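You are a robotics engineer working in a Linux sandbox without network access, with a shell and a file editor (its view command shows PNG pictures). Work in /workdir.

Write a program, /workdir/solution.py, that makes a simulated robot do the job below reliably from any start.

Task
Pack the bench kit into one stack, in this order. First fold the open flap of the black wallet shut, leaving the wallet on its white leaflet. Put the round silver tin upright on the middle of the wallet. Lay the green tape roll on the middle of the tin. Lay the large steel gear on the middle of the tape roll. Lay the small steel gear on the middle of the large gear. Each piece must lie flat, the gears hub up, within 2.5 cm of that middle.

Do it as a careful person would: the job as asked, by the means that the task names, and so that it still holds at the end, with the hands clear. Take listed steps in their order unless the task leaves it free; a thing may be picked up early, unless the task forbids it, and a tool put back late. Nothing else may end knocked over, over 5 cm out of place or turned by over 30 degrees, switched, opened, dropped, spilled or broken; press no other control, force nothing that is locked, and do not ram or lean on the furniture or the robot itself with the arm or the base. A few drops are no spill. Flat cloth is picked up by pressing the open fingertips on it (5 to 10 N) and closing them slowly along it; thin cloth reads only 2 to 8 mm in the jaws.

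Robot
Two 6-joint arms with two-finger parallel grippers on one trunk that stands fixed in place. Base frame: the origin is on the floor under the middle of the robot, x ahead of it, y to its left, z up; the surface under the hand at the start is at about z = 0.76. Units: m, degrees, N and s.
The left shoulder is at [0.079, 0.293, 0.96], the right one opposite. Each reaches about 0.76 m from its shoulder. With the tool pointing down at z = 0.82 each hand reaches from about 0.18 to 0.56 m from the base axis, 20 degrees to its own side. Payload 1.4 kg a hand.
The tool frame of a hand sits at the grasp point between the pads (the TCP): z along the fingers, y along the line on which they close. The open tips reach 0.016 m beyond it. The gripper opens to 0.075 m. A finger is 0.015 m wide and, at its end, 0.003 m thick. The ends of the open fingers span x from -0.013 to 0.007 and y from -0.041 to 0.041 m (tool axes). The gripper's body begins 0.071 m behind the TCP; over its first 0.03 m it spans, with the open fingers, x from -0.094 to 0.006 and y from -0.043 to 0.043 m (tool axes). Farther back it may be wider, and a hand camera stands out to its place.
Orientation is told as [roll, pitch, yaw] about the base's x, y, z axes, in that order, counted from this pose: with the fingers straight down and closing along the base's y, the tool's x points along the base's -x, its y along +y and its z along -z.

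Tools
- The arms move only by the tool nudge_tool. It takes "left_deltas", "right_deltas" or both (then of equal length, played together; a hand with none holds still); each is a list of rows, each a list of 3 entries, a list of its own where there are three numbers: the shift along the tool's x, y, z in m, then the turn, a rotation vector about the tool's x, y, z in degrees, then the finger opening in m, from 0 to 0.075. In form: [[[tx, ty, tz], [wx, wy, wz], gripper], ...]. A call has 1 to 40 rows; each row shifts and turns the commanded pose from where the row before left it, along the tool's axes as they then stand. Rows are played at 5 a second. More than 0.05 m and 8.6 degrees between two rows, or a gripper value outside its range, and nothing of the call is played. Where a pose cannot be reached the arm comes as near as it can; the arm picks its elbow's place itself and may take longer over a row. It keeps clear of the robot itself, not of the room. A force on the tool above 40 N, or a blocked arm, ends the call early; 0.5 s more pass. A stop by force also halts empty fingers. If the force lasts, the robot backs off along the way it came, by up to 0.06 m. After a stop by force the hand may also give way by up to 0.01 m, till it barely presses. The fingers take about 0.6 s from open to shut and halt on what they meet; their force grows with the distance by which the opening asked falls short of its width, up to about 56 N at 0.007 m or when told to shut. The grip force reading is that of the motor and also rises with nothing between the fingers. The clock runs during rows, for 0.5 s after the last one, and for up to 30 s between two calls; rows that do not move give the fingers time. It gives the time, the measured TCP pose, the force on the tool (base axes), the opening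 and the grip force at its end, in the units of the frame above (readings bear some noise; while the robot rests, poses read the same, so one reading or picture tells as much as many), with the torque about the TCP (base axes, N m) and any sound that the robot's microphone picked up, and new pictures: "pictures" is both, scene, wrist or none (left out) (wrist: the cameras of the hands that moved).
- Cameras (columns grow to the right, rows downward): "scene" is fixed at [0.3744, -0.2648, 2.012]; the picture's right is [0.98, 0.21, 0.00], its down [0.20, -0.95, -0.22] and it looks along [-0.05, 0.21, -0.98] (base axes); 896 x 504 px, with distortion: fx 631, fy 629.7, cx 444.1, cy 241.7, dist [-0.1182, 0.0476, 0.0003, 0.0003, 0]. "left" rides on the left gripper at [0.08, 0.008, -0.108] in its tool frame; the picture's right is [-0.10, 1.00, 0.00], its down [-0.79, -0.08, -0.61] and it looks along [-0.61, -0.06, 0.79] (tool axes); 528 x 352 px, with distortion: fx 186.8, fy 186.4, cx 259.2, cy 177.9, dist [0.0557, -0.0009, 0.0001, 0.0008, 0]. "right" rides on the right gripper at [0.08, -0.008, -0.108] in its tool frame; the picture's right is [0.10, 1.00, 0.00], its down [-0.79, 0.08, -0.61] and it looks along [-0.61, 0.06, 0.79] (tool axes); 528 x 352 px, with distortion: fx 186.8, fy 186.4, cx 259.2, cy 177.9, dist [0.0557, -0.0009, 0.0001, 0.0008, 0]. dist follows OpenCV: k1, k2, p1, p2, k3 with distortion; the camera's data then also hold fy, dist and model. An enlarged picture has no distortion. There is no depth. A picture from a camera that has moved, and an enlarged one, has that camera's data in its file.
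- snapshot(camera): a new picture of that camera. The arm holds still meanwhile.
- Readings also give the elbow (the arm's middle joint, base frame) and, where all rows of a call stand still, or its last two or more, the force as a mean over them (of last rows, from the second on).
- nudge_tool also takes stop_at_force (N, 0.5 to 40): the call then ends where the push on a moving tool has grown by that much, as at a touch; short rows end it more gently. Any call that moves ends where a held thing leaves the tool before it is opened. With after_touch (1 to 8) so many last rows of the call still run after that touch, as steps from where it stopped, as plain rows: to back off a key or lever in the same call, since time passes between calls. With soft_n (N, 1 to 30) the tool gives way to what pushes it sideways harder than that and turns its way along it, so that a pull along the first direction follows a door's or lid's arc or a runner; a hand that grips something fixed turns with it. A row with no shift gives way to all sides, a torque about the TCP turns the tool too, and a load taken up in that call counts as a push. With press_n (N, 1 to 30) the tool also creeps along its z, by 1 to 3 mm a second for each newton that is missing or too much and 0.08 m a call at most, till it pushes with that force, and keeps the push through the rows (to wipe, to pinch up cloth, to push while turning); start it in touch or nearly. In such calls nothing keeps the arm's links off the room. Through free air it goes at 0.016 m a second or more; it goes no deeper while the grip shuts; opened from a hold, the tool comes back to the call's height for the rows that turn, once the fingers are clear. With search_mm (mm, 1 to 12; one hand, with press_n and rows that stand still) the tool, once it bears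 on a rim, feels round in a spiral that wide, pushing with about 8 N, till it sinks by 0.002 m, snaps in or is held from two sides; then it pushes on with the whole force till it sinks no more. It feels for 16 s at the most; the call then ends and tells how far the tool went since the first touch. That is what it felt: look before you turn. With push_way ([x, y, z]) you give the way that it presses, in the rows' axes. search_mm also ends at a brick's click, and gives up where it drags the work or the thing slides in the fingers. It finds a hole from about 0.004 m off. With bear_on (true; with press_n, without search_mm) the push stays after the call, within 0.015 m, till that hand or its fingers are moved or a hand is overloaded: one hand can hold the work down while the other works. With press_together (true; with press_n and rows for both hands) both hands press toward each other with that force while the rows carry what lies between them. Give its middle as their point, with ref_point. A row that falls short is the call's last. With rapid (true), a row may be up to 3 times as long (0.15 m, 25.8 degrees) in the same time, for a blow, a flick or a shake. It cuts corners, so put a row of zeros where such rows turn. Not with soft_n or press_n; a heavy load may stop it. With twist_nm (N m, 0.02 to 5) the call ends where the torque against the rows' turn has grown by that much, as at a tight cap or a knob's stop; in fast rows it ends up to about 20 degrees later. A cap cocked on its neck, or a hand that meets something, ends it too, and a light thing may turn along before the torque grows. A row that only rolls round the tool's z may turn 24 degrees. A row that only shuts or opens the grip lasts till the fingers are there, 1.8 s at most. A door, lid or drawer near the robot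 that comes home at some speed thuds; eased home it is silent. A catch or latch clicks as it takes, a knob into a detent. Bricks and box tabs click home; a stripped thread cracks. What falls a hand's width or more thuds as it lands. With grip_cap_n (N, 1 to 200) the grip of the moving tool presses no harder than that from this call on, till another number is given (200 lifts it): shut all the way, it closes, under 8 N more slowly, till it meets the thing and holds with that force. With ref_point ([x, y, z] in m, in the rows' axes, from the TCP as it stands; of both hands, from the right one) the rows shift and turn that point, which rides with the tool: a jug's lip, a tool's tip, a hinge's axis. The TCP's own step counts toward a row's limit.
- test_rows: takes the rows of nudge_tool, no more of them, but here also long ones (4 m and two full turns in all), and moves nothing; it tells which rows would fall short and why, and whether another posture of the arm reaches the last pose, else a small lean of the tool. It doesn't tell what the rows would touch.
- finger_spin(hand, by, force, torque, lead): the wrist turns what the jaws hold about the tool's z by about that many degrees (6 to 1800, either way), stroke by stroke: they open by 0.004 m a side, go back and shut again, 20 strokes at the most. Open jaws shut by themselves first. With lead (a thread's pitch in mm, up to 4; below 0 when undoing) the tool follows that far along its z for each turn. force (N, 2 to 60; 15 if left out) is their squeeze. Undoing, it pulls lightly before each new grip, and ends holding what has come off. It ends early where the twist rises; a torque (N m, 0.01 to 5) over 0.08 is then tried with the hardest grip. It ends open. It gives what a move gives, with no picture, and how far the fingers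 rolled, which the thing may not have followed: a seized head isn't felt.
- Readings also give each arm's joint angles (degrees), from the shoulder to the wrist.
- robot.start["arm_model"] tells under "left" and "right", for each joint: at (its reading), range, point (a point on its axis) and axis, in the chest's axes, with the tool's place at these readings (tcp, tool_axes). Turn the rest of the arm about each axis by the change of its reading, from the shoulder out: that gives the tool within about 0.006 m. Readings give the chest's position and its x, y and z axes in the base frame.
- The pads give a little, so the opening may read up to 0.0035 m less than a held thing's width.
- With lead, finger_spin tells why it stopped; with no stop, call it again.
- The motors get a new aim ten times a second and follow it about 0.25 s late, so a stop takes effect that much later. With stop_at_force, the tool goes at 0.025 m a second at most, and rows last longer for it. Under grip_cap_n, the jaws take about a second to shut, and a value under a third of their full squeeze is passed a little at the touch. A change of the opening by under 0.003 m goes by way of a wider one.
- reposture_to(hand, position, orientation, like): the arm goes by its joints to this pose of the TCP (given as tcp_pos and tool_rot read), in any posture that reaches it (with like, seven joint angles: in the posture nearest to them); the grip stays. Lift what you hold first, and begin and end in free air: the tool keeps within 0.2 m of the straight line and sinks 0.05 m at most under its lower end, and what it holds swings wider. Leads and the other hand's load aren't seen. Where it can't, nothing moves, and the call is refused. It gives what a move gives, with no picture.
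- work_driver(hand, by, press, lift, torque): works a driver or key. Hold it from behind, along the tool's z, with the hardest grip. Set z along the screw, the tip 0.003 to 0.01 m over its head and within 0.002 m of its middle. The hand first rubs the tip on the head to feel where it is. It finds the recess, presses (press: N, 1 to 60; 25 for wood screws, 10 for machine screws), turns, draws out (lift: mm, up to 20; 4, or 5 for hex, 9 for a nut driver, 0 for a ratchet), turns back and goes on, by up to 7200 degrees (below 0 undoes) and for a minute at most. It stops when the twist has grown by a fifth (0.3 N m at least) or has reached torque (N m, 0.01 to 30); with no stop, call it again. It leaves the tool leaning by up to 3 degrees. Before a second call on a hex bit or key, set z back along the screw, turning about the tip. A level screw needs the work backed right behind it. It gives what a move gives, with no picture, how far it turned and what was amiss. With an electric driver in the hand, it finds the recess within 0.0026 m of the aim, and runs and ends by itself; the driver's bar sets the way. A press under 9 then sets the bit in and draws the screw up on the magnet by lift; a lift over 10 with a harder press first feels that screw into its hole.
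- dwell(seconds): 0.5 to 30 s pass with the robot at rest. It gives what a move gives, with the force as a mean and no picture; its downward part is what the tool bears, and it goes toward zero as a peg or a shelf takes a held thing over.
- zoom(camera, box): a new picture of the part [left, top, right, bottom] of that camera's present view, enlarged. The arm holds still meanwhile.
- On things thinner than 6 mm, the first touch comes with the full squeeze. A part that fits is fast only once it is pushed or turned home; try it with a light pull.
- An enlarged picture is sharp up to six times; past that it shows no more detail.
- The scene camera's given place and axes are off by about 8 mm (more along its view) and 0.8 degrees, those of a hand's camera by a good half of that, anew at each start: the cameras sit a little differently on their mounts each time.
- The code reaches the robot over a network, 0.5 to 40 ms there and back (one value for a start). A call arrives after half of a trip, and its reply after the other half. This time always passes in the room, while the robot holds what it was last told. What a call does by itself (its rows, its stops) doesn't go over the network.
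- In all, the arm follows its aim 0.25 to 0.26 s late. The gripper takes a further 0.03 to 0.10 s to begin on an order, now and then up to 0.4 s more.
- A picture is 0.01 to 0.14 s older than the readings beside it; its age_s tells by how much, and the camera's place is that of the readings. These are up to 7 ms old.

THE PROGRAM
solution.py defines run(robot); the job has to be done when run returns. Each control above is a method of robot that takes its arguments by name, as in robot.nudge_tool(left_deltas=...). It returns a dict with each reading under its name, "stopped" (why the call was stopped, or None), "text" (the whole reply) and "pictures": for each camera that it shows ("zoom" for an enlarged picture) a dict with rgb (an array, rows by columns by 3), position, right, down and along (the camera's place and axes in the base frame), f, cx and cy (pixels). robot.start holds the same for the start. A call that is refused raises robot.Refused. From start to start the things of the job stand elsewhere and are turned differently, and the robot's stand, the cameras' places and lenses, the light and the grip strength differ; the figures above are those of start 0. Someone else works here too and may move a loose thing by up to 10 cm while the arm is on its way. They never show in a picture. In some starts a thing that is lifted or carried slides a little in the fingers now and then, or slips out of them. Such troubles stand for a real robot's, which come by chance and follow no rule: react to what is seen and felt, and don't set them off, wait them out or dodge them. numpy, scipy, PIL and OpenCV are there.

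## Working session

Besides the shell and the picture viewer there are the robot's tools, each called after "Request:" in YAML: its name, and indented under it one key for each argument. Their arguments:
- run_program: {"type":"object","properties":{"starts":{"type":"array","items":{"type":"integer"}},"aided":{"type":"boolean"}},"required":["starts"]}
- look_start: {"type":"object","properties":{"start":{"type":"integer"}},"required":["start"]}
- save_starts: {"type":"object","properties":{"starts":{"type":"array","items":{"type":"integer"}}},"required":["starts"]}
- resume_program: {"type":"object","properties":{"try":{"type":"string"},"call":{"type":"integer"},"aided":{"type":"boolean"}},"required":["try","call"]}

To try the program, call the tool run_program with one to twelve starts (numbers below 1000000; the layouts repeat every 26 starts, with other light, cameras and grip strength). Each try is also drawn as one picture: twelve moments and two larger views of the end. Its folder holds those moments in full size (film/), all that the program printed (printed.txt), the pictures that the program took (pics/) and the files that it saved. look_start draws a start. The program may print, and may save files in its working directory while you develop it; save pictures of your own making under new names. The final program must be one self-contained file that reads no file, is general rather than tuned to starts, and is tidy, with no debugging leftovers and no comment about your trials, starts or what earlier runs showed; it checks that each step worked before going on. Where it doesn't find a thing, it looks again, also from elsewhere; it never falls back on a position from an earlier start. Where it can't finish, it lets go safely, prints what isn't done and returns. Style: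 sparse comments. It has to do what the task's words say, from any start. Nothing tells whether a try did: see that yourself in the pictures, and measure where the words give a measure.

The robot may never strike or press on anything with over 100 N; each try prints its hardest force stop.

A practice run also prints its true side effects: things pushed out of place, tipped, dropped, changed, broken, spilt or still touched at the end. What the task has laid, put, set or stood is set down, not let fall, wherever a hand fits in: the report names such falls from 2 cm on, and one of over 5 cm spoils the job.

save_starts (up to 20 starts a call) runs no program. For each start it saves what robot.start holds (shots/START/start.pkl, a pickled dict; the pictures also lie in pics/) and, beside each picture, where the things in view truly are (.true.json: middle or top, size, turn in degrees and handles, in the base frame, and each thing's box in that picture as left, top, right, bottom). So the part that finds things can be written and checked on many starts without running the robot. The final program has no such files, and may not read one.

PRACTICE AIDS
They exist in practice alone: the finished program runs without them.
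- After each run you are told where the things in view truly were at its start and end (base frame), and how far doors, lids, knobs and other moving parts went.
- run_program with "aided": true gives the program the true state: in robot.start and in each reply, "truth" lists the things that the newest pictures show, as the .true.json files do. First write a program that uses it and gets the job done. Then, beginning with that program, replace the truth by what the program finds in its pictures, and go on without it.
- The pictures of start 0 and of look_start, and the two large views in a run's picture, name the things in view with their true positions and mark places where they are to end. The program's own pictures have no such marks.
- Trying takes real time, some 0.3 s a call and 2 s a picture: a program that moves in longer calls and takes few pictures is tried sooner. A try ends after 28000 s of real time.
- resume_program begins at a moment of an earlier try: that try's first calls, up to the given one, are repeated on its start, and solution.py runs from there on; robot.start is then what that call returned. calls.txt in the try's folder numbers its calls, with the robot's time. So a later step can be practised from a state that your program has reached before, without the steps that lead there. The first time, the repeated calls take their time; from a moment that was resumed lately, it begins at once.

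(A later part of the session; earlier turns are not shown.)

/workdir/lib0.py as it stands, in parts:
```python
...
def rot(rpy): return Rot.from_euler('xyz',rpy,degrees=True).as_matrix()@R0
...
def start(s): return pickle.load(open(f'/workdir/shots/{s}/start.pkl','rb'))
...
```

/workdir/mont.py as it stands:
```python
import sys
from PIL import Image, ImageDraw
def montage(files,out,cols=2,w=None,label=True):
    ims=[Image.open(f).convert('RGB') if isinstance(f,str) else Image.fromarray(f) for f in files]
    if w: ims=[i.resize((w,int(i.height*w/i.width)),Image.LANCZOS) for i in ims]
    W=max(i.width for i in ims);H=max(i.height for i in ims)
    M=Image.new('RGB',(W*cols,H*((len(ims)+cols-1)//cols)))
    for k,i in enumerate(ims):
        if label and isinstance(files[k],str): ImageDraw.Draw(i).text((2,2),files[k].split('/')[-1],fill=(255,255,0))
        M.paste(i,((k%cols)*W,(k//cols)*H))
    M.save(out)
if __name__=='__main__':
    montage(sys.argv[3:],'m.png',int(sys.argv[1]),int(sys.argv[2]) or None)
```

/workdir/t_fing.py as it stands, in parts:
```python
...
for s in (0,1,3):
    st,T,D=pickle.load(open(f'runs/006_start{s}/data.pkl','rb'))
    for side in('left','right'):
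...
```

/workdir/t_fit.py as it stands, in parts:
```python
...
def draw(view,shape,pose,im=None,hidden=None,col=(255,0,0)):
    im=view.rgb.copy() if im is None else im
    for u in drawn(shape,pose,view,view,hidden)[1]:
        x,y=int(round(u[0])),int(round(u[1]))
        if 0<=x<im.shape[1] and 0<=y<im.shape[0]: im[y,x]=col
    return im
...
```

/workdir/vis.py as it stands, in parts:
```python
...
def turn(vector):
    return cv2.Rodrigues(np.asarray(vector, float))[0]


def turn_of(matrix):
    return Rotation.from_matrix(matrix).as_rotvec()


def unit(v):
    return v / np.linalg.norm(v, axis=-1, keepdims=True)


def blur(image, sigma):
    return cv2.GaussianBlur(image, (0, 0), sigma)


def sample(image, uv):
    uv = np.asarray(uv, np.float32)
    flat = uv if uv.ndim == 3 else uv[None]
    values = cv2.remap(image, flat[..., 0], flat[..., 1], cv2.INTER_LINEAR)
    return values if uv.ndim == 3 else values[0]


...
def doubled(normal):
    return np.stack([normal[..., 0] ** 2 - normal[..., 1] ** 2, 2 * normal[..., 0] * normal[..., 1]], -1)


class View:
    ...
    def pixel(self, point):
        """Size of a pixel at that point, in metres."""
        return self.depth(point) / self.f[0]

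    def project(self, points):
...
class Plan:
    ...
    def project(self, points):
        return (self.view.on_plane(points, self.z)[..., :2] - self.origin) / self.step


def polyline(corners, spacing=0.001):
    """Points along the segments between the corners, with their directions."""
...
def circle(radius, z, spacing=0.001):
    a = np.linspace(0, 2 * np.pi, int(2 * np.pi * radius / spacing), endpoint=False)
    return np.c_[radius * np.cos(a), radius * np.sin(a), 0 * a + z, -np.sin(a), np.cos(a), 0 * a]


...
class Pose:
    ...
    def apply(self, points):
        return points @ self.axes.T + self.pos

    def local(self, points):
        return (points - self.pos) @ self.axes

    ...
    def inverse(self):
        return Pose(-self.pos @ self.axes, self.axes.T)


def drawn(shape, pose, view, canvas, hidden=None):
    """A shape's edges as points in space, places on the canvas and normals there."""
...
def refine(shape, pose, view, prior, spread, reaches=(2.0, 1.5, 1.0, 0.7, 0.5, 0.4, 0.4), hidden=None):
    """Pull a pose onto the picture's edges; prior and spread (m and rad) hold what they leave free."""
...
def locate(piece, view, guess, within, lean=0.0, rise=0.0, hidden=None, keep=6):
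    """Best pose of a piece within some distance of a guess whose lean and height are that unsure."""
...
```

View /workdir/m.png

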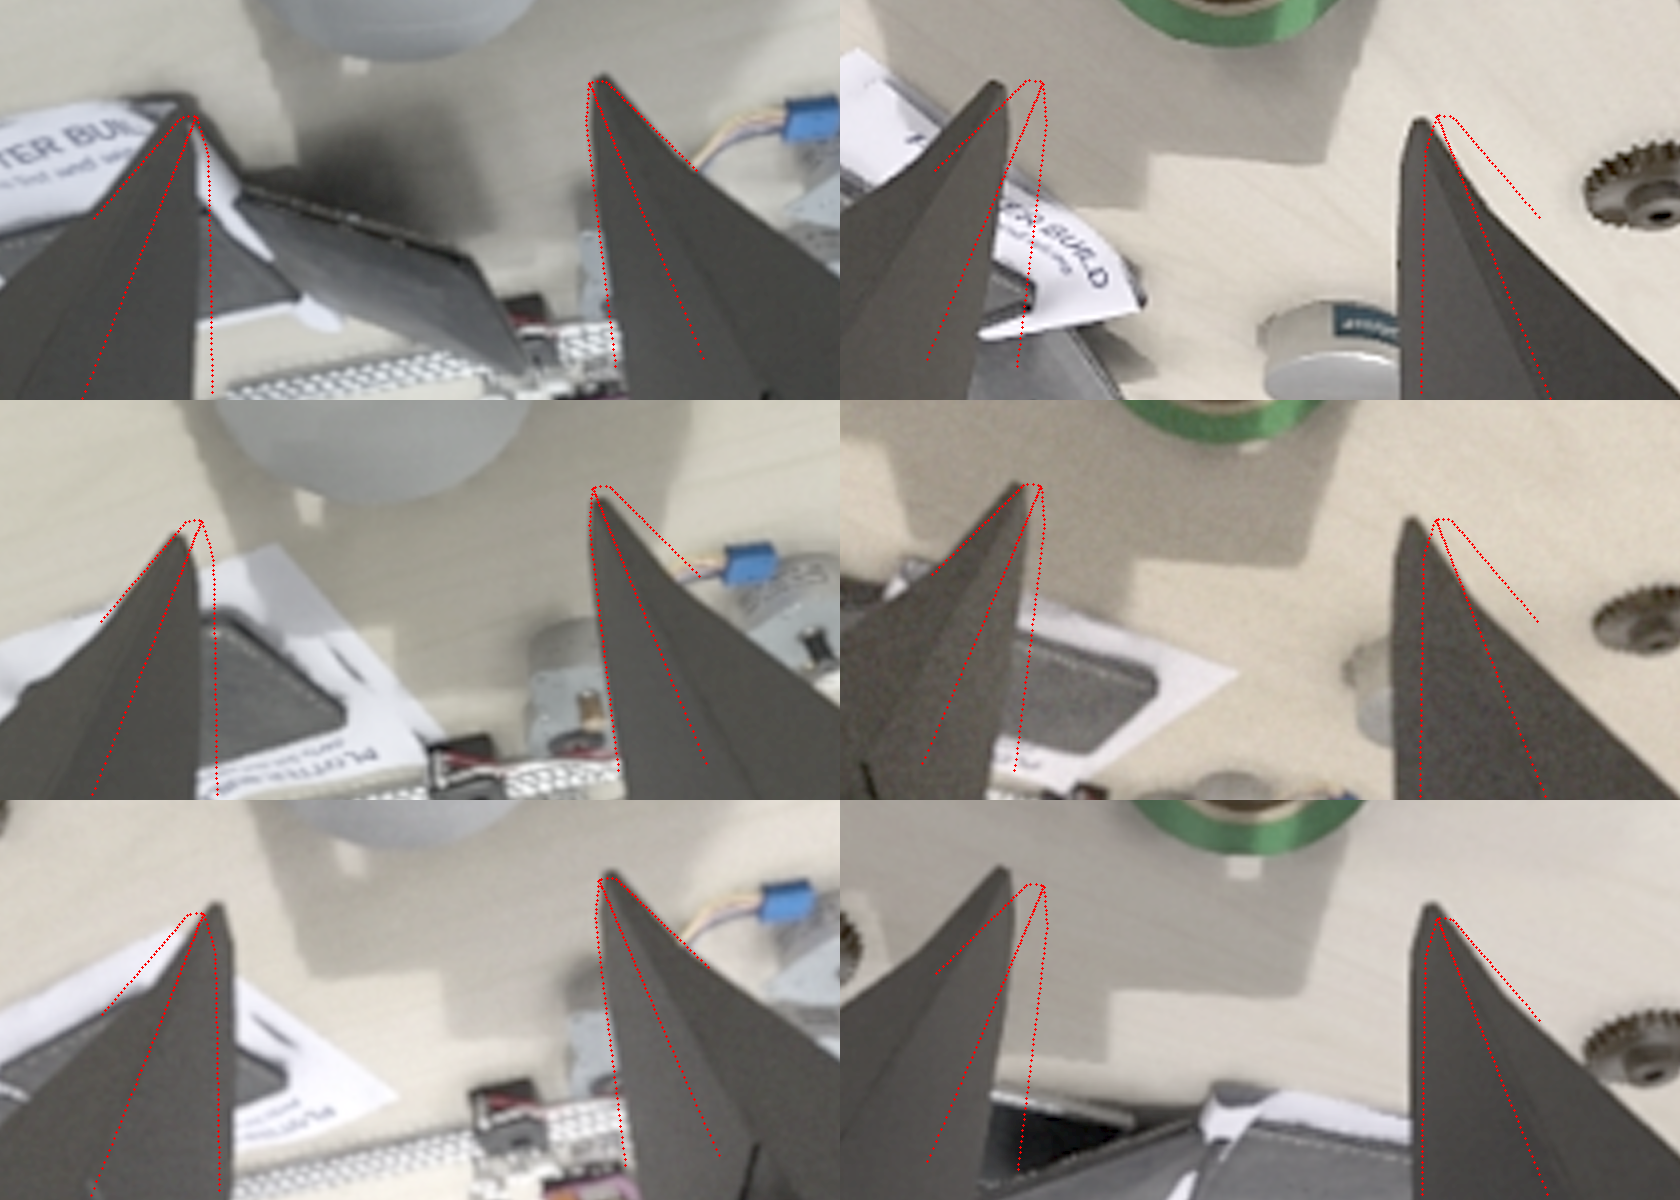

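```bash
cd /workdir; cat >> vis.py <<'EOF'


FINGER = np.array([[-30, 0, -16], [-2, 0, 16], [6.5, 0.3, 15.8], [7, 2.3, 15.8], [7, 5, -6], [7, 15, -30]]) / 1000


class Fingers:
    """Both fingers' outline as a hand camera sees it, in the tool frame."""

    def __init__(self, width):
        edge = FINGER + [0, width / 2, 0]
        self.lines = np.vstack([polyline(edge * [1, side, 1], 0.0007) for side in (-1, 1)])

    def outline(self, eye):
        return self.lines


def locate_fingers(view, hand, width):
    shape = Fingers(width)
    field = blur(view.edges, max(1.0, 0.0006 / view.pixel(hand.pos)))
    grid = np.arange(-0.011, 0.0111, 0.001)
    shifts = np.array([[a, b, 0] for a in grid for b in grid]) @ view.axes.T
    found = []
    for depth in np.arange(-0.009, 0.0091, 0.003):
        pose = Pose(hand.pos + depth * view.axes[:, 2], hand.axes)
        points, _, normal = drawn(shape, pose, view, view)
        fit = (sample(field, view.project(points + shifts[:, None])) * doubled(normal)).sum(2).mean(1)
        found.append((fit.max(), Pose(pose.pos + shifts[fit.argmax()], pose.axes)))
    found.sort(key=lambda item: -item[0])
    spread = [0.004] * 3 + [0.005] * 3
    fits = [refine(shape, pose, view, hand, spread, (1.0, 0.7, 0.5, 0.4, 0.4)) for _, pose in found[:3]]
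    return max(fits, key=lambda pose: pose.score)
EOF
cat > t_fing2.py <<'EOF'
import pickle,vis
from vis import *
from lib0 import rot,start
from t_fit import draw
from mont import montage
np.set_printoptions(precision=2,suppress=True)
S=[]
for s in range(40):
    r=start(s)
    for side in('left','right'):
        v=View(r['pictures'][side]);H=Pose(r[side+'_tcp_pos'],rot(r[side+'_tool_rot']))
        S.append([v,H,locate_fingers(v,H,.075)])
def stats():
    d=np.array([H.local(p.pos) for v,H,p in S])*1e3;sc=np.array([p.score for v,H,p in S]);ok=sc>np.percentile(sc,20)
    print('mean',d[ok].mean(0),'sd',d[ok].std(0),'score',np.percentile(sc,[0,10,50,90])); return d[ok].mean(0)/1e3
stats()
def total(keep=False):
    sh=Fingers(.075);t=0
    for e in S[::1 if keep else 2]:
        p=refine(sh,e[2],e[0],e[1],[.004]*3+[.005]*3,(.5,.4))
        if keep:e[2]=p
        # smooth score
        _,uv,n=drawn(sh,p,e[0],e[0]); t+=(sample(e[0].edges,uv)*doubled(n)).sum(1).mean()
    return t
for it in range(3):
    for (i,k) in [(0,0),(1,0),(2,2),(3,1),(4,1),(4,2),(5,1)]:
        ds=np.array([-2,-1,-.5,0,.5,1,2])*1e-3*(1 if it==0 else .5)*(2 if (i,k) in[(0,0),(4,2)] else 1);x=vis.FINGER[i,k];s=[]
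        for d in ds:
            vis.FINGER[i,k]=x+d
            if (i,k)==(2,2): vis.FINGER[3,2]=x+d
            s.append(total())
        vis.FINGER[i,k]=x+ds[np.argmax(s)]
        if (i,k)==(2,2): vis.FINGER[3,2]=vis.FINGER[2,2]
        total(True)
    print((vis.FINGER*1e3).round(2).tolist());stats()
EOF
time python3 t_fing2.py
```

```text
mean [-0.1  -0.15  0.18] sd [3.99 2.92 4.3 ] score [0.71 0.83 0.93 0.98]
[[-29.0, 0.0, -16.0], [-4.0, 0.0, 16.0], [6.5, 0.3, 15.3], [7.0, 2.3, 15.3], [7.0, 6.0, -8.0], [7.0, 14.5, -30.0]]
mean [ 0.04 -0.24 -0.01] sd [4.02 3.   4.29] score [0.72 0.83 0.94 0.98]
[[-28.5, 0.0, -16.0], [-4.25, 0.0, 16.0], [6.5, 0.3, 15.3], [7.0, 2.55, 15.3], [7.0, 6.25, -8.5], [7.0, 14.75, -30.0]]
mean [-0.15 -0.24  0.  ] sd [4.03 3.01 4.29] score [0.72 0.84 0.94 0.99]
[[-28.0, 0.0, -16.0], [-4.25, 0.0, 16.0], [6.5, 0.3, 15.3], [7.0, 2.55, 15.3], [7.0, 6.5, -9.5], [7.0, 14.75, -30.0]]
mean [-0.2  -0.24  0.21] sd [4.03 3.01 4.29] score [0.72 0.83 0.94 0.99]
real	0m29.804s
user	0m28.032s
sys	0m1.921s
```

```bash
cd /workdir; python3 - <<'EOF'
s=open('vis.py').read()
s=s.replace("FINGER = np.array([[-30, 0, -16], [-2, 0, 16], [6.5, 0.3, 15.8], [7, 2.3, 15.8], [7, 5, -6], [7, 15, -30]]) / 1000",
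"FINGER = np.array([[-28, 0, -16], [-4.2, 0, 16], [6.5, 0.3, 15.3], [7, 2.5, 15.3], [7, 6.4, -9], [7, 14.7, -30]]) / 1000")
open('vis.py','w').write(s)
EOF
cat > arm.py <<'EOF'
from vis import *

DOWN = np.diag([-1.0, 1.0, -1.0])
OPEN = 0.075
FRICTION = np.radians([0.15, 0.7, 0.8, 0.45, 0.12, 0.15])


def tool_axes(heading, tilt, roll=0.0):
    """Fingers pointing down, leaned forward by tilt toward the heading (degrees)."""
    return Rotation.from_euler("ZYX", [heading, -tilt, roll], degrees=True).as_matrix() @ DOWN


class Chain:
    def __init__(self, start, side):
        model = start["arm_model"][side]
        chest = Pose(start["chest position"], np.array(start["chest axes"]).T)
        self.used = [i for i, axis in enumerate(model["axis"]) if np.linalg.norm(axis) > 0.5]
        self.zero = np.radians(model["at"])[self.used]
        self.low, self.high = np.radians(model["range"])[self.used].T
        self.points = chest.apply(np.array(model["point"])[self.used])
        self.axes = unit(np.array(model["axis"])[self.used] @ chest.axes.T)
        tool = chest @ Pose(model["tcp"], np.array(model["tool_axes"]).T)
        self.tool = Pose(tool.pos, Rotation.from_matrix(tool.axes).as_matrix())

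    def forward(self, q):
        axes, shift, ways, pivots = np.eye(3), np.zeros(3), [], []
        for axis, point, angle in zip(self.axes, self.points, q - self.zero):
            ways.append(axes @ axis)
            pivots.append(axes @ point + shift)
            spin = turn(axis * angle)
            axes, shift = axes @ spin, shift + axes @ (point - spin @ point)
        pose = Pose(shift, axes) @ self.tool
        return pose, np.hstack([np.cross(ways, pose.pos - np.array(pivots)), ways]).T

    def solve(self, pose, q=None):
        """Joint angles for a pose, and by how much they miss it."""
        if q is None:
            way = pose.pos - self.points[0]
            q = np.radians([0, 50, 70, 40, 90, 0])
            q[0] = np.arctan2(way[1], way[0]) * self.axes[0, 2]
        weight = np.array([1, 1, 1, 0.2, 0.2, 0.2])
        for _ in range(40):
            now, slope = self.forward(q)
            miss = np.r_[pose.pos - now.pos, cv2.Rodrigues(pose.axes @ now.axes.T)[0].ravel()] * weight
            if np.linalg.norm(miss) < 2e-5:
                break
            slope = slope * weight[:, None]
            step = slope.T @ np.linalg.solve(slope @ slope.T + 1e-5 * np.eye(6), miss)
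            q, before = np.clip(q + step * min(1, 0.4 / np.abs(step).max()), self.low, self.high), q
            if np.abs(q - before).max() < 1e-5:
                break
        return q, np.linalg.norm(miss)

    def margin(self, pose, q=None):
        """Degrees left to the nearest joint limit at a pose; negative if it is out of reach."""
        q, miss = self.solve(pose, q)
        return -1000 * miss if miss > 5e-4 else np.degrees(np.minimum(q - self.low, self.high - q).min())


class Arm:
    def __init__(self, robot, side):
        self.robot, self.side = robot, side
        self.chain = Chain(robot.start, side)
        self.read(robot.start)
        self.aim, self.opening = self.q.copy(), OPEN

    def read(self, reply):
        side = self.side
        axes = Rotation.from_euler("xyz", reply[side + "_tool_rot"], degrees=True).as_matrix() @ DOWN
        self.pose = Pose(reply[side + "_tcp_pos"], axes)
        self.q = self.chain.solve(self.pose, np.radians(reply[side + "_joint angles"])[self.chain.used])[0]
        self.width, self.force = reply[side + "_gripper_width"], np.array(reply[side + "_force"])
        self.reply = reply

    def play(self, path, **options):
        """Send one row for each set of joint angles; False if the robot stopped early."""
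        path = np.clip(path, self.chain.low + 0.01, self.chain.high - 0.01)
        for first in range(0, len(path), 40):
            rows, last = [], self.chain.forward(self.aim)[0]
            for q in path[first:first + 40]:
                pose = self.chain.forward(q)[0]
                step = last.inverse() @ pose
                rows.append([step.pos.tolist(), np.degrees(turn_of(step.axes)).tolist(), float(self.opening)])
                last = pose
            self.read(self.robot.nudge_tool(**{self.side + "_deltas": rows}, **options))
            self.aim = q.copy()
            if self.reply["stopped"] or np.linalg.norm(last.pos - self.pose.pos) > 0.05:
                self.aim = self.q.copy()
                return False
        return True

    def between(self, goals, step=0.035, start=None):
        """Joint angles in short enough steps from the present aim through the goals."""
        path, q = [], self.aim if start is None else start
        for goal in goals:
            poses = [self.chain.forward(q + (goal - q) * t)[0] for t in np.linspace(0, 1, 9)]
            moves = [a.inverse() @ b for a, b in zip(poses, poses[1:])]
            size = max(max(np.linalg.norm(m.pos) / step, np.linalg.norm(turn_of(m.axes)) / 0.13) for m in moves)
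            count = max(1, int(np.ceil(8 * size)))
            path += [q + (goal - q) * (i + 1) / count for i in range(count)]
            q = goal
        return path

    def line(self, poses, step):
        """Joint angles along straight lines from where the tool is through the poses."""
        path, q, last = [], self.q, self.pose
        for pose in poses:
            spin = turn_of(pose.axes @ last.axes.T)
            count = int(np.ceil(max(np.linalg.norm(pose.pos - last.pos) / step, np.linalg.norm(spin) / 0.1, 1)))
            for t in np.arange(1, count + 1) / count:
                q = self.chain.solve(Pose(last.pos + t * (pose.pos - last.pos), turn(t * spin) @ last.axes), q)[0]
                path.append(q)
            last = pose
        return path

    def lead(self, path):
        """Aim ahead of each joint, in its direction of travel, by what its friction holds back."""
        ahead, q, aims = self.aim - self.q, self.q, []
        for goal in path:
            ahead = np.clip(ahead, -2.5 * FRICTION, 2.5 * FRICTION)
            way = np.sign(goal - q)
            ahead = ahead + (way * FRICTION - ahead) * np.minimum(1, np.abs(goal - q) / (0.3 * FRICTION))
            aims.append(goal + ahead)
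            q = goal
        return aims

    def move(self, *poses, step=0.02, **options):
        return self.play(self.between(self.lead(self.line(poses, step)), 0.048), **options)

    def settle(self, pose, within=0.001, tries=6):
        """Nudge each joint until the readings match the pose."""
        goal = self.chain.solve(pose, self.q)[0]
        for _ in range(tries):
            if np.linalg.norm(pose.pos - self.pose.pos) < within:
                return True
            miss = goal - self.q
            way = np.sign(miss)
            ahead = np.clip(way * (self.aim - self.q), FRICTION, 3.5 * FRICTION)
            aim = np.where(np.abs(miss) > 0.0006, goal + way * ahead, self.aim)
            if not self.play(self.between([aim], 0.01)):
                break
        return np.linalg.norm(pose.pos - self.pose.pos) < within

    def grip(self, opening, **options):
        self.opening = float(np.clip(opening, 0, OPEN))
        return self.play([self.aim] * 2, **options)
EOF
cat > solution.py <<'EOF'
import sys; sys.path.insert(0,'/workdir')
from arm import *
import pickle
np.set_printoptions(precision=2,suppress=True,linewidth=200)
def run(robot):
    sys.stdout=open('log.txt','w')
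    a=Arm(robot,'left'); rng=np.random.default_rng(0); b=Arm(robot,'right')
    b.play(b.between([np.radians([-70,5,92,62,90,0])]))
    D=[]
    def rep(tag,P):
        print(tag,((a.pose.pos-P.pos)@tool_axes(h,0)*1e3).round(1),np.degrees(turn_of(a.pose.axes@P.axes.T)).round(1),'lead',np.degrees(a.aim-a.q),'F',a.force,a.reply['time'])
        D.append((a.aim.copy(),a.q.copy(),a.force,a.reply['left_moment']))
    for base,t in (([.43,.15,.88],30),([.6,.0,.9],42)):
      for k in range(4):
        p=np.array(base)+rng.uniform(-.02,.02,3);v=p-a.chain.points[0];h=np.degrees(np.arctan2(v[1],v[0]))
        P=Pose(p+[0,0,.04],tool_axes(h,t)); a.move(P); rep('high',P)
        P=Pose(p+np.r_[rng.uniform(-.006,.006,2),0],P.axes); a.move(P,step=.008); rep(' down',P)
        for i in range(4):
            if a.settle(P,.0007,1) and i: break
            rep('   s',P)
    pickle.dump((robot.start,D),open('data.pkl','wb'))
    sys.stdout.close(); sys.stdout=sys.__stdout__
EOF
```

```text
(no output)
```

Request:
run_program:
  starts: [22]

```text
start 22: the program ran to its end; ended at 59 s after 49 calls; force stops 0; side effects: none; picture: runs/007_start22/film.png
truly, at the start (base frame, m): wallet flap middle [0.495, -0.142, 0.792], turned to 149.2 degrees (shut 0.0, open 175.0); grease tin middle [0.43, 0.15, 0.773], turned -90.0 degrees; wallet middle [0.474, -0.041, 0.767], turned -78.0 degrees; insulating tape middle [0.425, -0.276, 0.769], turned -137.0 degrees; grease tin lid middle [0.43, 0.15, 0.784], turned -90.0 degrees; large spur gear middle [0.387, -0.176, 0.768], turned 106.0 degrees; small spur gear middle [0.354, -0.041, 0.768], turned 121.0 degrees; tester power key middle [0.564, -0.25, 0.814], slid to -0.0 (shut 0.0, open 0.002); tester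 run key middle [0.564, -0.281, 0.814], slid to -0.0 (shut 0.0, open 0.002); parts leaflet middle [0.488, -0.035, 0.762], its own corners [[0.401, 0.031, 0.76], [0.402, 0.019, 0.761], [0.555, 0.041, 0.763], [0.556, 0.051, 0.76]], 52% lying open; tester ohm key middle [0.564, -0.312, 0.814], slid to -0.0 (shut 0.0, open 0.002); tester speed dial middle [0.595, -0.26, 0.821], turned to 0.0 degrees (shut 0.0, open 120.0); tester direction knob middle [0.595, -0.308, 0.821], turned to 0.0 degrees (shut 0.0, open 60.0); stepper tester middle [0.6, -0.23, 0.786], turned -90.0 degrees; measuring jug middle [0.39, -0.53, 0.858], turned -90.0 degrees; pinion middle [0.593, 0.171, 0.79], turned to -0.0 degrees (shut 0.0, open 360.0)
truly, at the end (base frame, m): wallet flap middle [0.495, -0.142, 0.792], turned to 149.2 degrees (shut 0.0, open 175.0); grease tin middle [0.43, 0.15, 0.773], turned -90.0 degrees; wallet middle [0.474, -0.041, 0.767], turned -78.0 degrees; insulating tape middle [0.425, -0.276, 0.769], turned -137.0 degrees; grease tin lid middle [0.43, 0.15, 0.784], turned -90.0 degrees; large spur gear middle [0.387, -0.176, 0.768], turned 106.0 degrees; small spur gear middle [0.354, -0.041, 0.768], turned 121.0 degrees; end-stop block middle [0.654, 0.104, 0.773], turned -90.0 degrees; thin guide rod middle [0.697, 0.039, 0.764], turned -91.0 degrees; thin guide rod middle [0.706, 0.035, 0.764], turned -91.0 degrees; parts leaflet middle [0.488, -0.035, 0.762], its own corners [[0.401, 0.031, 0.76], [0.402, 0.019, 0.761], [0.555, 0.041, 0.763], [0.556, 0.051, 0.76]], 52% lying open; thick guide rod middle [0.677, 0.09, 0.765], turned -91.0 degrees; thick guide rod middle [0.688, 0.083, 0.765], turned -91.0 degrees; end-stop lead middle [0.647, 0.163, 0.782];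 black-faced round stepper motor middle [0.641, 0.162, 0.768], turned -160.0 degrees; brass-pinion round stepper motor middle [0.592, 0.173, 0.771], turned -146.0 degrees
truly, parts that move: wallet flap turns from 0 (shut) to 175 (open) degrees: 149.2 at the start, 149.2 to 149.2 on the way, 149.2 at the end; tester power key slides from 0 (shut) to 2 (open) mm: -0 at the start, -0 to -0 on the way, -0 at the end; tester run key slides from 0 (shut) to 2 (open) mm: -0 at the start, -0 to -0 on the way, -0 at the end; tester ohm key slides from 0 (shut) to 2 (open) mm: -0 at the start, -0 to -0 on the way, -0 at the end; tester speed dial turns from 0 (shut) to 120 (open) degrees: 0 at the start, 0 to 0 on the way, 0 at the end; tester direction knob turns from 0 (shut) to 60 (open) degrees: 0 at the start, 0 to 0 on the way, 0 at the end; pinion turns from 0 (shut) to 360 (open) degrees: -0 at the start, -0 to -0 on the way, -0 at the end; hollow-ended pulley turns from 0 (shut) to 360 (open) degrees: 0 at the start, 0 to 0 on the way, 0 at the end
```

```bash
cd /workdir; cat runs/007_start22/log.txt
```

```text
high [ 1.7 -0.1  2.3] [0.2 0.2 0.3] lead [-0.25  0.65  0.4  -0.3  -0.4  -0.47] F [-1.2 -0.4  2. ] 6.1
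 down [ 2.7 -0.1  3.4] [0.3 0.4 0.3] lead [-0.24  0.53  0.32 -0.3  -0.4  -0.46] F [ 0.7 -0.7  1.9] 7.7
   s [-0.4  0.7 -1. ] [ 0.1 -0.  -0.3] lead [-0.13 -0.67 -0.59  0.21 -0.27 -0.07] F [-0.2 -0.6 -1.8] 8.6
   s [ 2.3 -0.1  1.4] [ 0.  -0.1  0. ] lead [ 0.1  -0.34 -0.1   0.19  0.01  0.13] F [ 3.6 -1.7 -0.9] 9.4
   s [-0.1  1.6 -0.3] [-0.2 -0.1 -0. ] lead [ 0.2   0.83 -0.98  0.7   0.22  0.39] F [-4.   0.8 -1.2] 10.1
   s [0.1 1.1 0.2] [-0.   0.1  0.2] lead [ 0.38  0.76 -0.91  0.6   0.28  0.32] F [-6.7  2.4  0. ] 10.9
high [ 1.4 -0.8 -3.4] [-0.  -0.3 -0. ] lead [-0.32 -0.   -0.98  0.23 -0.04  0.06] F [-3.3  1.6 -3.6] 12.3
 down [3.4 0.5 3. ] [0.3 0.3 0.2] lead [-0.17  0.87 -0.02 -0.2  -0.41 -0.29] F [-0.6  0.   2.3] 14.1
   s [ 0.3 -0.3  2.2] [ 0.1  0.6 -0.1] lead [-0.15  0.34 -0.43  0.   -0.29 -0.25] F [-7.1  1.4 -1.4] 14.8
   s [ 1.5 -0.2  3.8] [0.2 0.5 0.2] lead [-0.22 -1.05  0.51 -0.31 -0.04 -0.12] F [ 3.8 -1.9 -0.3] 15.5
   s [-1.4  0.8 -3.5] [-0.  -0.3  0.1] lead [-0.15 -0.84 -0.32  0.06 -0.21 -0.14] F [ 3.8 -1.2 -1.7] 16.5
   s [ 1.6 -0.6  4. ] [ 0.   0.3 -0.3] lead [0.13 0.49 0.2  0.05 0.01 0.06] F [-0.1  0.5  2.1] 17.6
high [-1.  -2.5  0.1] [-0.1 -0.4 -0.1] lead [-0.26 -0.6  -1.09  1.03 -0.1  -0.06] F [-0.3  1.2 -3.9] 18.8
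 down [3.  0.9 3.1] [ 0.2  0.5 -0.1] lead [ 0.    0.71  0.21 -0.37 -0.01  0.04] F [-0.6 -0.6  2.2] 20.5
   s [0.2 0.7 1.1] [ 0.2  0.3 -0.1] lead [ 0.23  0.38 -0.51  0.08  0.14  0.37] F [-3.   1.3 -2. ] 21.2
   s [ 2.7 -0.4  1.9] [0.4 0.2 0.2] lead [ 0.03 -0.51  0.19 -0.33 -0.3   0.17] F [ 6.1 -2.6 -0.2] 22.1
   s [ 0.5  1.3 -0.6] [ 0.3  0.1 -0. ] lead [-0.06  0.71 -0.6   0.04 -0.46  0.08] F [-3.7  1.7  0.3] 22.8
   s [ 1.8 -1.1  2.4] [ 0.1  0.4 -0.1] lead [ 0.03  0.6   0.48 -0.43 -0.35  0.11] F [0.3 0.5 2.4] 23.6
high [0.8 1.  3.1] [ 0.3  0.4 -0.2] lead [ 0.01 -1.09  0.69  0.44  0.21  0.19] F [ 1.7 -1.9 -0.7] 24.7
 down [3.7 0.5 6.3] [ 0.2  0.7 -0. ] lead [ 0.25  0.35 -0.11  0.1   0.19  0.26] F [0.1 1.  2.5] 26.3
   s [1.  0.7 0.2] [ 0.   0.1 -0. ] lead [ 0.37 -0.57 -0.96  0.38  0.26  0.39] F [-0.8  0.7 -1.1] 27.2
   s [-4.   0.2 -2.5] [-0.2 -0.6 -0. ] lead [ 0.41  0.54 -0.35 -0.3   0.3   0.46] F [-5.3  1.6  0.7] 27.9
   s [4.3 0.2 3.3] [ 0.2  0.7 -0. ] lead [ 0.45 -0.63  0.14  0.34  0.34  0.52] F [ 4.7 -1.5 -0.7] 28.9
   s [-2.5 -0.1  0.2] [-0.1 -0.3  0.3] lead [ 0.39  0.38 -0.56 -0.07  0.17  0.24] F [-3.   2.7  0.2] 29.8
high [ 0.6  1.3 -2.6] [-0.2 -0.5  0.2] lead [ 0.24  1.66 -2.24  1.43 -0.26 -0.19] F [-11.9   7.7  -4.3] 33.0
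 down [ 3.6  0.3 12.1] [0.8 0.8 0. ] lead [-0.18  0.42 -0.89  0.42 -0.35 -0.06] F [-6.   3.2 -0.6] 34.7
   s [ 0.   0.8 -3. ] [-0.1 -0.3  0.2] lead [-0.14 -0.29 -1.11  0.56 -0.52  0.07] F [-1.4  0.7 -1.3] 36.0
   s [-0.7 -1.3 -3.7] [-0.2 -0.1 -0.2] lead [ 0.06  0.74 -0.45  0.06 -0.27 -0.1 ] F [-2.9  1.9  0.6] 36.9
   s [3.  0.1 8.8] [0.5 0.6 0.1] lead [-0.18  0.67 -0.68  0.3  -0.03  0.1 ] F [-8.1  5.5 -2.2] 38.0
   s [ 0.5  1.3 -0.6] [ 0.1 -0.   0.1] lead [-0.05 -0.52 -1.    0.47 -0.19 -0.11] F [ 9.7 -5.1 -0.3] 39.1
high [-0.8  0.7 -2.5] [-0.2 -0.2  0.1] lead [-0.08  0.66 -0.32  0.3   0.12  0.05] F [ 2.7 -2.2  1.2] 40.6
 down [ 2.9 -0.2  6.3] [0.3 0.5 0.2] lead [-0.2  -0.18 -0.77  0.28 -0.3  -0.34] F [11.2 -6.4  2.1] 42.4
   s [3.3 0.2 6.8] [ 0.4  0.7 -0.2] lead [-0.17  0.83 -2.18  0.9  -0.19 -0.1 ] F [-11.5   6.1  -2.8] 43.1
   s [ -3.8   0.5 -10.8] [-0.5 -1.1  0.1] lead [-0.18  0.96 -0.59  0.38  0.03  0.15] F [0.  0.4 1. ] 43.9
   s [1.8 1.9 9. ] [0.2 0.6 0. ] lead [ 0.02  0.81 -0.68  0.58  0.05  0.23] F [ 4.8 -3.5  2. ] 44.8
   s [ 1.2  0.3 -0.6] [ 0.2  0.4 -0.1] lead [ 0.19 -0.78 -0.32 -0.22  0.2   0.33] F [-7.6  4.9 -3.2] 46.0
high [-1.1  1.9  0.3] [-0.1 -0.3  0.1] lead [ 0.34  0.81 -1.24  1.08  0.2   0.24] F [-12.1   6.6  -2.6] 46.9
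 down [ 3.3 -0.5  5.9] [ 0.5  0.9 -0.2] lead [ 0.23  0.12  0.29 -0.77  0.16  0.19] F [-5.5  3.3  0.1] 48.4
   s [-4.5 -0.9 -8.9] [-0.5 -1.1 -0.2] lead [ 0.16 -0.82  0.83 -1.08  0.16  0.3 ] F [-8.2  4.2 -2.7] 49.6
   s [0.6 1.8 3.7] [-0.1 -0.3  0.1] lead [-0.01 -0.13 -1.49  0.84  0.11  0.35] F [10.  -5.6  1.8] 50.5
   s [-1.8  0.6 -7.1] [-0.4 -0.6  0. ] lead [ 0.23  1.01 -0.83  0.57 -0.01  0.36] F [ 4.4 -2.1  1.1] 51.5
   s [ 2.9 -0.2 10.4] [0.5 1.1 0. ] lead [ 0.23  0.34  0.33 -0.5   0.17  0.3 ] F [-9.5  5.3 -1.5] 52.4
high [-1.  -1.1 -7.4] [-0.3 -0.6 -0.2] lead [ 0.06 -0.55  0.28 -0.08  0.16  0.22] F [-5.   3.  -1.7] 54.0
 down [3.1 0.5 6.6] [0.4 0.8 0. ] lead [-0.1   0.69 -0.23 -0.31 -0.01  0.01] F [ 0.5 -0.6  2.2] 55.7
   s [ 2.1 -0.1  2.6] [ 0.2  0.6 -0. ] lead [ 0.17  0.71 -1.1   0.14  0.07 -0.02] F [-5.5  2.5 -0.9] 56.5
   s [-1.4 -0.5 -0.4] [-0.2 -0.3 -0.1] lead [ 0.11  0.73 -1.25  0.08  0.13  0.01] F [-4.   2.5 -0.8] 57.2
   s [-1.9  0.9 -5.4] [-0.2 -0.5  0. ] lead [-0.07  0.57 -0.02 -0.14  0.11  0.1 ] F [ 3.  -1.9  1.9] 57.9
   s [ 1.1 -1.5  4. ] [ 0.3  0.3 -0.2] lead [-0.   -0.77  0.23 -0.21  0.09  0.23] F [12.6 -6.6  0.9] 58.7
```

```bash
cd /workdir; cat > solution.py <<'EOF'
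import sys; sys.path.insert(0,'/workdir')
from arm import *
import pickle
np.set_printoptions(precision=2,suppress=True,linewidth=200)
def run(robot):
    sys.stdout=open('log.txt','w')
    a=Arm(robot,'left'); b=Arm(robot,'right')
    b.play(b.between([np.radians([-70,5,92,62,90,0])]))
    D=[]
    def rec(tag): D.append((tag,a.aim.copy(),a.q.copy(),a.force,a.reply['left_moment'],a.reply['left_joint angles']))
    P=Pose([.56,.03,.92],tool_axes(-28,35)); a.move(P); rec('start')
    for j,d in ((1,.15),(2,.2),(3,.15),(0,.06)):
        for sg in [1]*18+[-1]*28+[1]*10:
            q=a.aim.copy();q[j]+=np.radians(sg*d);a.play([q]);rec('creep%d'%j)
    for j in (1,2):
      for size,n in ((3,1),(3,3),(3,10),(3,30)):
        for sg in (1,-1,-1,1):
            q=a.aim.copy();dq=np.radians(sg*size)*np.eye(6)[j];a.play([q+dq*(i+1)/n for i in range(n)]);rec('ramp%d_%d'%(j,n))
            a.play([a.aim]*2);rec('hold')
    pickle.dump((robot.start,D),open('data.pkl','wb'))
    sys.stdout.close(); sys.stdout=sys.__stdout__
EOF
cat > plot.py <<'EOF'
import numpy as np,cv2
def plot(series,W=800,H=300,title=''):
    im=np.full((H,W,3),255,np.uint8);al=np.concatenate([np.asarray(s,float) for s in series]);lo,hi=al.min(),al.max();n=max(len(s) for s in series)
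    Y=lambda v:int(H-15-(v-lo)/(hi-lo+1e-9)*(H-30))
    for v in np.linspace(lo,hi,5): cv2.putText(im,'%.2f'%v,(0,Y(v)),0,.4,(0,0,0));cv2.line(im,(40,Y(v)),(W,Y(v)),(220,220,220))
    for s,c in zip(series,[(255,0,0),(0,0,255),(0,160,0),(200,0,200),(0,150,150),(0,0,0)]):
        p=np.array([[45+i*(W-50)/n,Y(v)] for i,v in enumerate(s)]).astype(np.int32);cv2.polylines(im,[p],False,c)
        for u in p: cv2.circle(im,tuple(map(int,u)),2,c,-1)
    cv2.putText(im,title,(60,12),0,.5,(0,0,0));return im
EOF
```

```text
(no output)
```

Request:
run_program:
  starts: [22]

```text
start 22: the program ran to its end; ended at 292 s after 290 calls; force stops 0; side effects: none; picture: runs/008_start22/film.png
truly, at the start (base frame, m): wallet flap middle [0.495, -0.142, 0.792], turned to 149.2 degrees (shut 0.0, open 175.0); grease tin middle [0.43, 0.15, 0.773], turned -90.0 degrees; wallet middle [0.474, -0.041, 0.767], turned -78.0 degrees; insulating tape middle [0.425, -0.276, 0.769], turned -137.0 degrees; grease tin lid middle [0.43, 0.15, 0.784], turned -90.0 degrees; large spur gear middle [0.387, -0.176, 0.768], turned 106.0 degrees; small spur gear middle [0.354, -0.041, 0.768], turned 121.0 degrees; tester power key middle [0.564, -0.25, 0.814], slid to -0.0 (shut 0.0, open 0.002); tester run key middle [0.564, -0.281, 0.814], slid to -0.0 (shut 0.0, open 0.002); parts leaflet middle [0.488, -0.035, 0.762], its own corners [[0.401, 0.031, 0.76], [0.402, 0.019, 0.761], [0.555, 0.041, 0.763], [0.556, 0.051, 0.76]], 52% lying open; tester ohm key middle [0.564, -0.312, 0.814], slid to -0.0 (shut 0.0, open 0.002); tester speed dial middle [0.595, -0.26, 0.821], turned to 0.0 degrees (shut 0.0, open 120.0); tester direction knob middle [0.595, -0.308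, 0.821], turned to 0.0 degrees (shut 0.0, open 60.0); stepper tester middle [0.6, -0.23, 0.786], turned -90.0 degrees; measuring jug middle [0.39, -0.53, 0.858], turned -90.0 degrees; pinion middle [0.593, 0.171, 0.79], turned to -0.0 degrees (shut 0.0, open 360.0)
truly, at the end (base frame, m): wallet flap middle [0.495, -0.142, 0.792], turned to 149.2 degrees (shut 0.0, open 175.0); grease tin middle [0.43, 0.15, 0.773], turned -90.0 degrees; wallet middle [0.474, -0.041, 0.767], turned -78.0 degrees; insulating tape middle [0.425, -0.276, 0.769], turned -137.0 degrees; grease tin lid middle [0.43, 0.15, 0.784], turned -90.0 degrees; large spur gear middle [0.387, -0.176, 0.768], turned 106.0 degrees; small spur gear middle [0.354, -0.041, 0.768], turned 121.0 degrees; end-stop block middle [0.654, 0.104, 0.773], turned -90.0 degrees; parts leaflet middle [0.488, -0.035, 0.762], its own corners [[0.401, 0.031, 0.76], [0.402, 0.019, 0.761], [0.555, 0.041, 0.763], [0.556, 0.051, 0.76]], 52% lying open; thick guide rod middle [0.677, 0.09, 0.765], turned -91.0 degrees; thick guide rod middle [0.688, 0.083, 0.765], turned -91.0 degrees; brass-pinion round stepper motor middle [0.592, 0.173, 0.771], turned -146.0 degrees; thin guide rod middle [0.697, 0.039, 0.764], turned -91.0 degrees; end-stop lead middle [0.647, 0.163, 0.782]; thin guide rod middle [0.706, 0.035, 0.764], turned -91.0 degrees; black-faced round stepper motor middle [0.641, 0.162, 0.768], turned -160.0 degrees
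truly, parts that move: wallet flap turns from 0 (shut) to 175 (open) degrees: 149.2 at the start, 149.2 to 149.2 on the way, 149.2 at the end; tester power key slides from 0 (shut) to 2 (open) mm: -0 at the start, -0 to -0 on the way, -0 at the end; tester run key slides from 0 (shut) to 2 (open) mm: -0 at the start, -0 to -0 on the way, -0 at the end; tester ohm key slides from 0 (shut) to 2 (open) mm: -0 at the start, -0 to -0 on the way, -0 at the end; tester speed dial turns from 0 (shut) to 120 (open) degrees: 0 at the start, 0 to 0 on the way, 0 at the end; tester direction knob turns from 0 (shut) to 60 (open) degrees: 0 at the start, 0 to 0 on the way, 0 at the end; pinion turns from 0 (shut) to 360 (open) degrees: -0 at the start, -0 to -0 on the way, -0 at the end; hollow-ended pulley turns from 0 (shut) to 360 (open) degrees: 0 at the start, 0 to 0 on the way, 0 at the end
```

```bash
cd /workdir; python3 - <<'EOF'
import pickle,numpy as np
from plot import plot
from mont import montage
from arm import *
np.set_printoptions(precision=2,suppress=True,linewidth=200)
st,D=pickle.load(open('runs/008_start22/data.pkl','rb'))
ims=[]
for j in (1,2,3,0):
    E=[d for d in D if d[0]=='creep%d'%j]
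    ims.append(plot([[np.degrees(d[1][j]) for d in E],[np.degrees(d[2][j]) for d in E]],title='J%d'%(j+1)))
montage(ims,'m.png',2)
for i,d in enumerate(D):
    if d[0].startswith('ramp'):
        j=int(d[0][4]);print(d[0],'dir',np.sign(d[1][j]-D[i-1][1][j]),'lead',np.degrees(d[1]-d[2])[1:4],'after hold',np.degrees(D[i+1][1]-D[i+1][2])[j].round(2))
ch=Chain(st,'left')
tau=np.array([ch.forward(d[2])[1].T@np.r_[d[3],d[4]] for d in D]);e=np.array([d[1]-d[2] for d in D])
for j in range(6):
    k=np.polyfit(e[:,j],tau[:,j],1);print(j,k,np.std(tau[:,j]-np.polyval(k,e[:,j])))
EOF
```

```text
ramp1_1 dir 1.0 lead [ 0.76 -0.09  0.07] after hold 0.73
ramp1_1 dir -1.0 lead [-1.29 -0.16  0.1 ] after hold -1.13
ramp1_1 dir -1.0 lead [-0.65 -0.32  0.32] after hold -0.68
ramp1_1 dir 1.0 lead [ 0.3   1.02 -0.46] after hold 0.31
ramp1_3 dir 1.0 lead [ 0.47  0.4  -0.23] after hold 0.47
ramp1_3 dir -1.0 lead [-0.96 -0.39  0.3 ] after hold -0.96
ramp1_3 dir -1.0 lead [-0.81  0.02 -0.06] after hold -0.77
ramp1_3 dir 1.0 lead [ 0.99 -0.71  0.37] after hold 0.91
ramp1_10 dir 1.0 lead [ 1.31 -1.04  0.68] after hold 1.33
ramp1_10 dir -1.0 lead [-1.4   0.21 -0.26] after hold -1.29
ramp1_10 dir -1.0 lead [-1.34  0.42 -0.43] after hold -1.35
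ramp1_10 dir 1.0 lead [ 0.78 -0.1   0.26] after hold 0.75
ramp1_30 dir 1.0 lead [ 0.49  0.35 -0.28] after hold 0.49
ramp1_30 dir -1.0 lead [-1.14  0.26 -0.18] after hold -1.15
ramp1_30 dir -1.0 lead [-1.03 -0.09  0.27] after hold -1.01
ramp1_30 dir 1.0 lead [ 0.8  -0.27  0.22] after hold 0.8
ramp2_1 dir 1.0 lead [0.37 0.13 0.04] after hold -0.07
ramp2_1 dir -1.0 lead [ 0.26 -0.28 -0.23] after hold -0.32
ramp2_1 dir -1.0 lead [ 0.37 -0.2  -0.12] after hold -0.26
ramp2_1 dir 1.0 lead [ 0.25  0.11 -0.01] after hold 0.13
ramp2_3 dir 1.0 lead [0.02 0.34 0.09] after hold 0.29
ramp2_3 dir -1.0 lead [ 0.23 -0.05 -0.13] after hold 0.05
ramp2_3 dir -1.0 lead [ 0.02 -0.15 -0.22] after hold -0.33
ramp2_3 dir 1.0 lead [-0.43  1.23 -0.35] after hold 0.98
ramp2_10 dir 1.0 lead [-0.43  0.29 -0.11] after hold 0.29
ramp2_10 dir -1.0 lead [-0.26 -0.17 -0.22] after hold -0.13
ramp2_10 dir -1.0 lead [-0.11 -0.12  0.08] after hold -0.17
ramp2_10 dir 1.0 lead [-0.06  0.32 -0.31] after hold 0.27
ramp2_30 dir 1.0 lead [-0.21 -0.14 -0.  ] after hold -0.39
ramp2_30 dir -1.0 lead [ 0.05 -0.14 -0.17] after hold -0.12
ramp2_30 dir -1.0 lead [ 0.08  0.45 -0.68] after hold 0.51
ramp2_30 dir 1.0 lead [-0.11  0.23 -0.17] after hold 0.23
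0 [-13.45   0.03] 0.2979837118381194
1 [-4.01  0.18] 0.886586693965429
2 [-18.01   0.23] 1.5056921962406669
3 [-22.65   0.13] 1.2314521186806373
4 [6.53 0.  ] 0.0878197348364016
5 [-4.59  0.01] 0.036894811514621546
```

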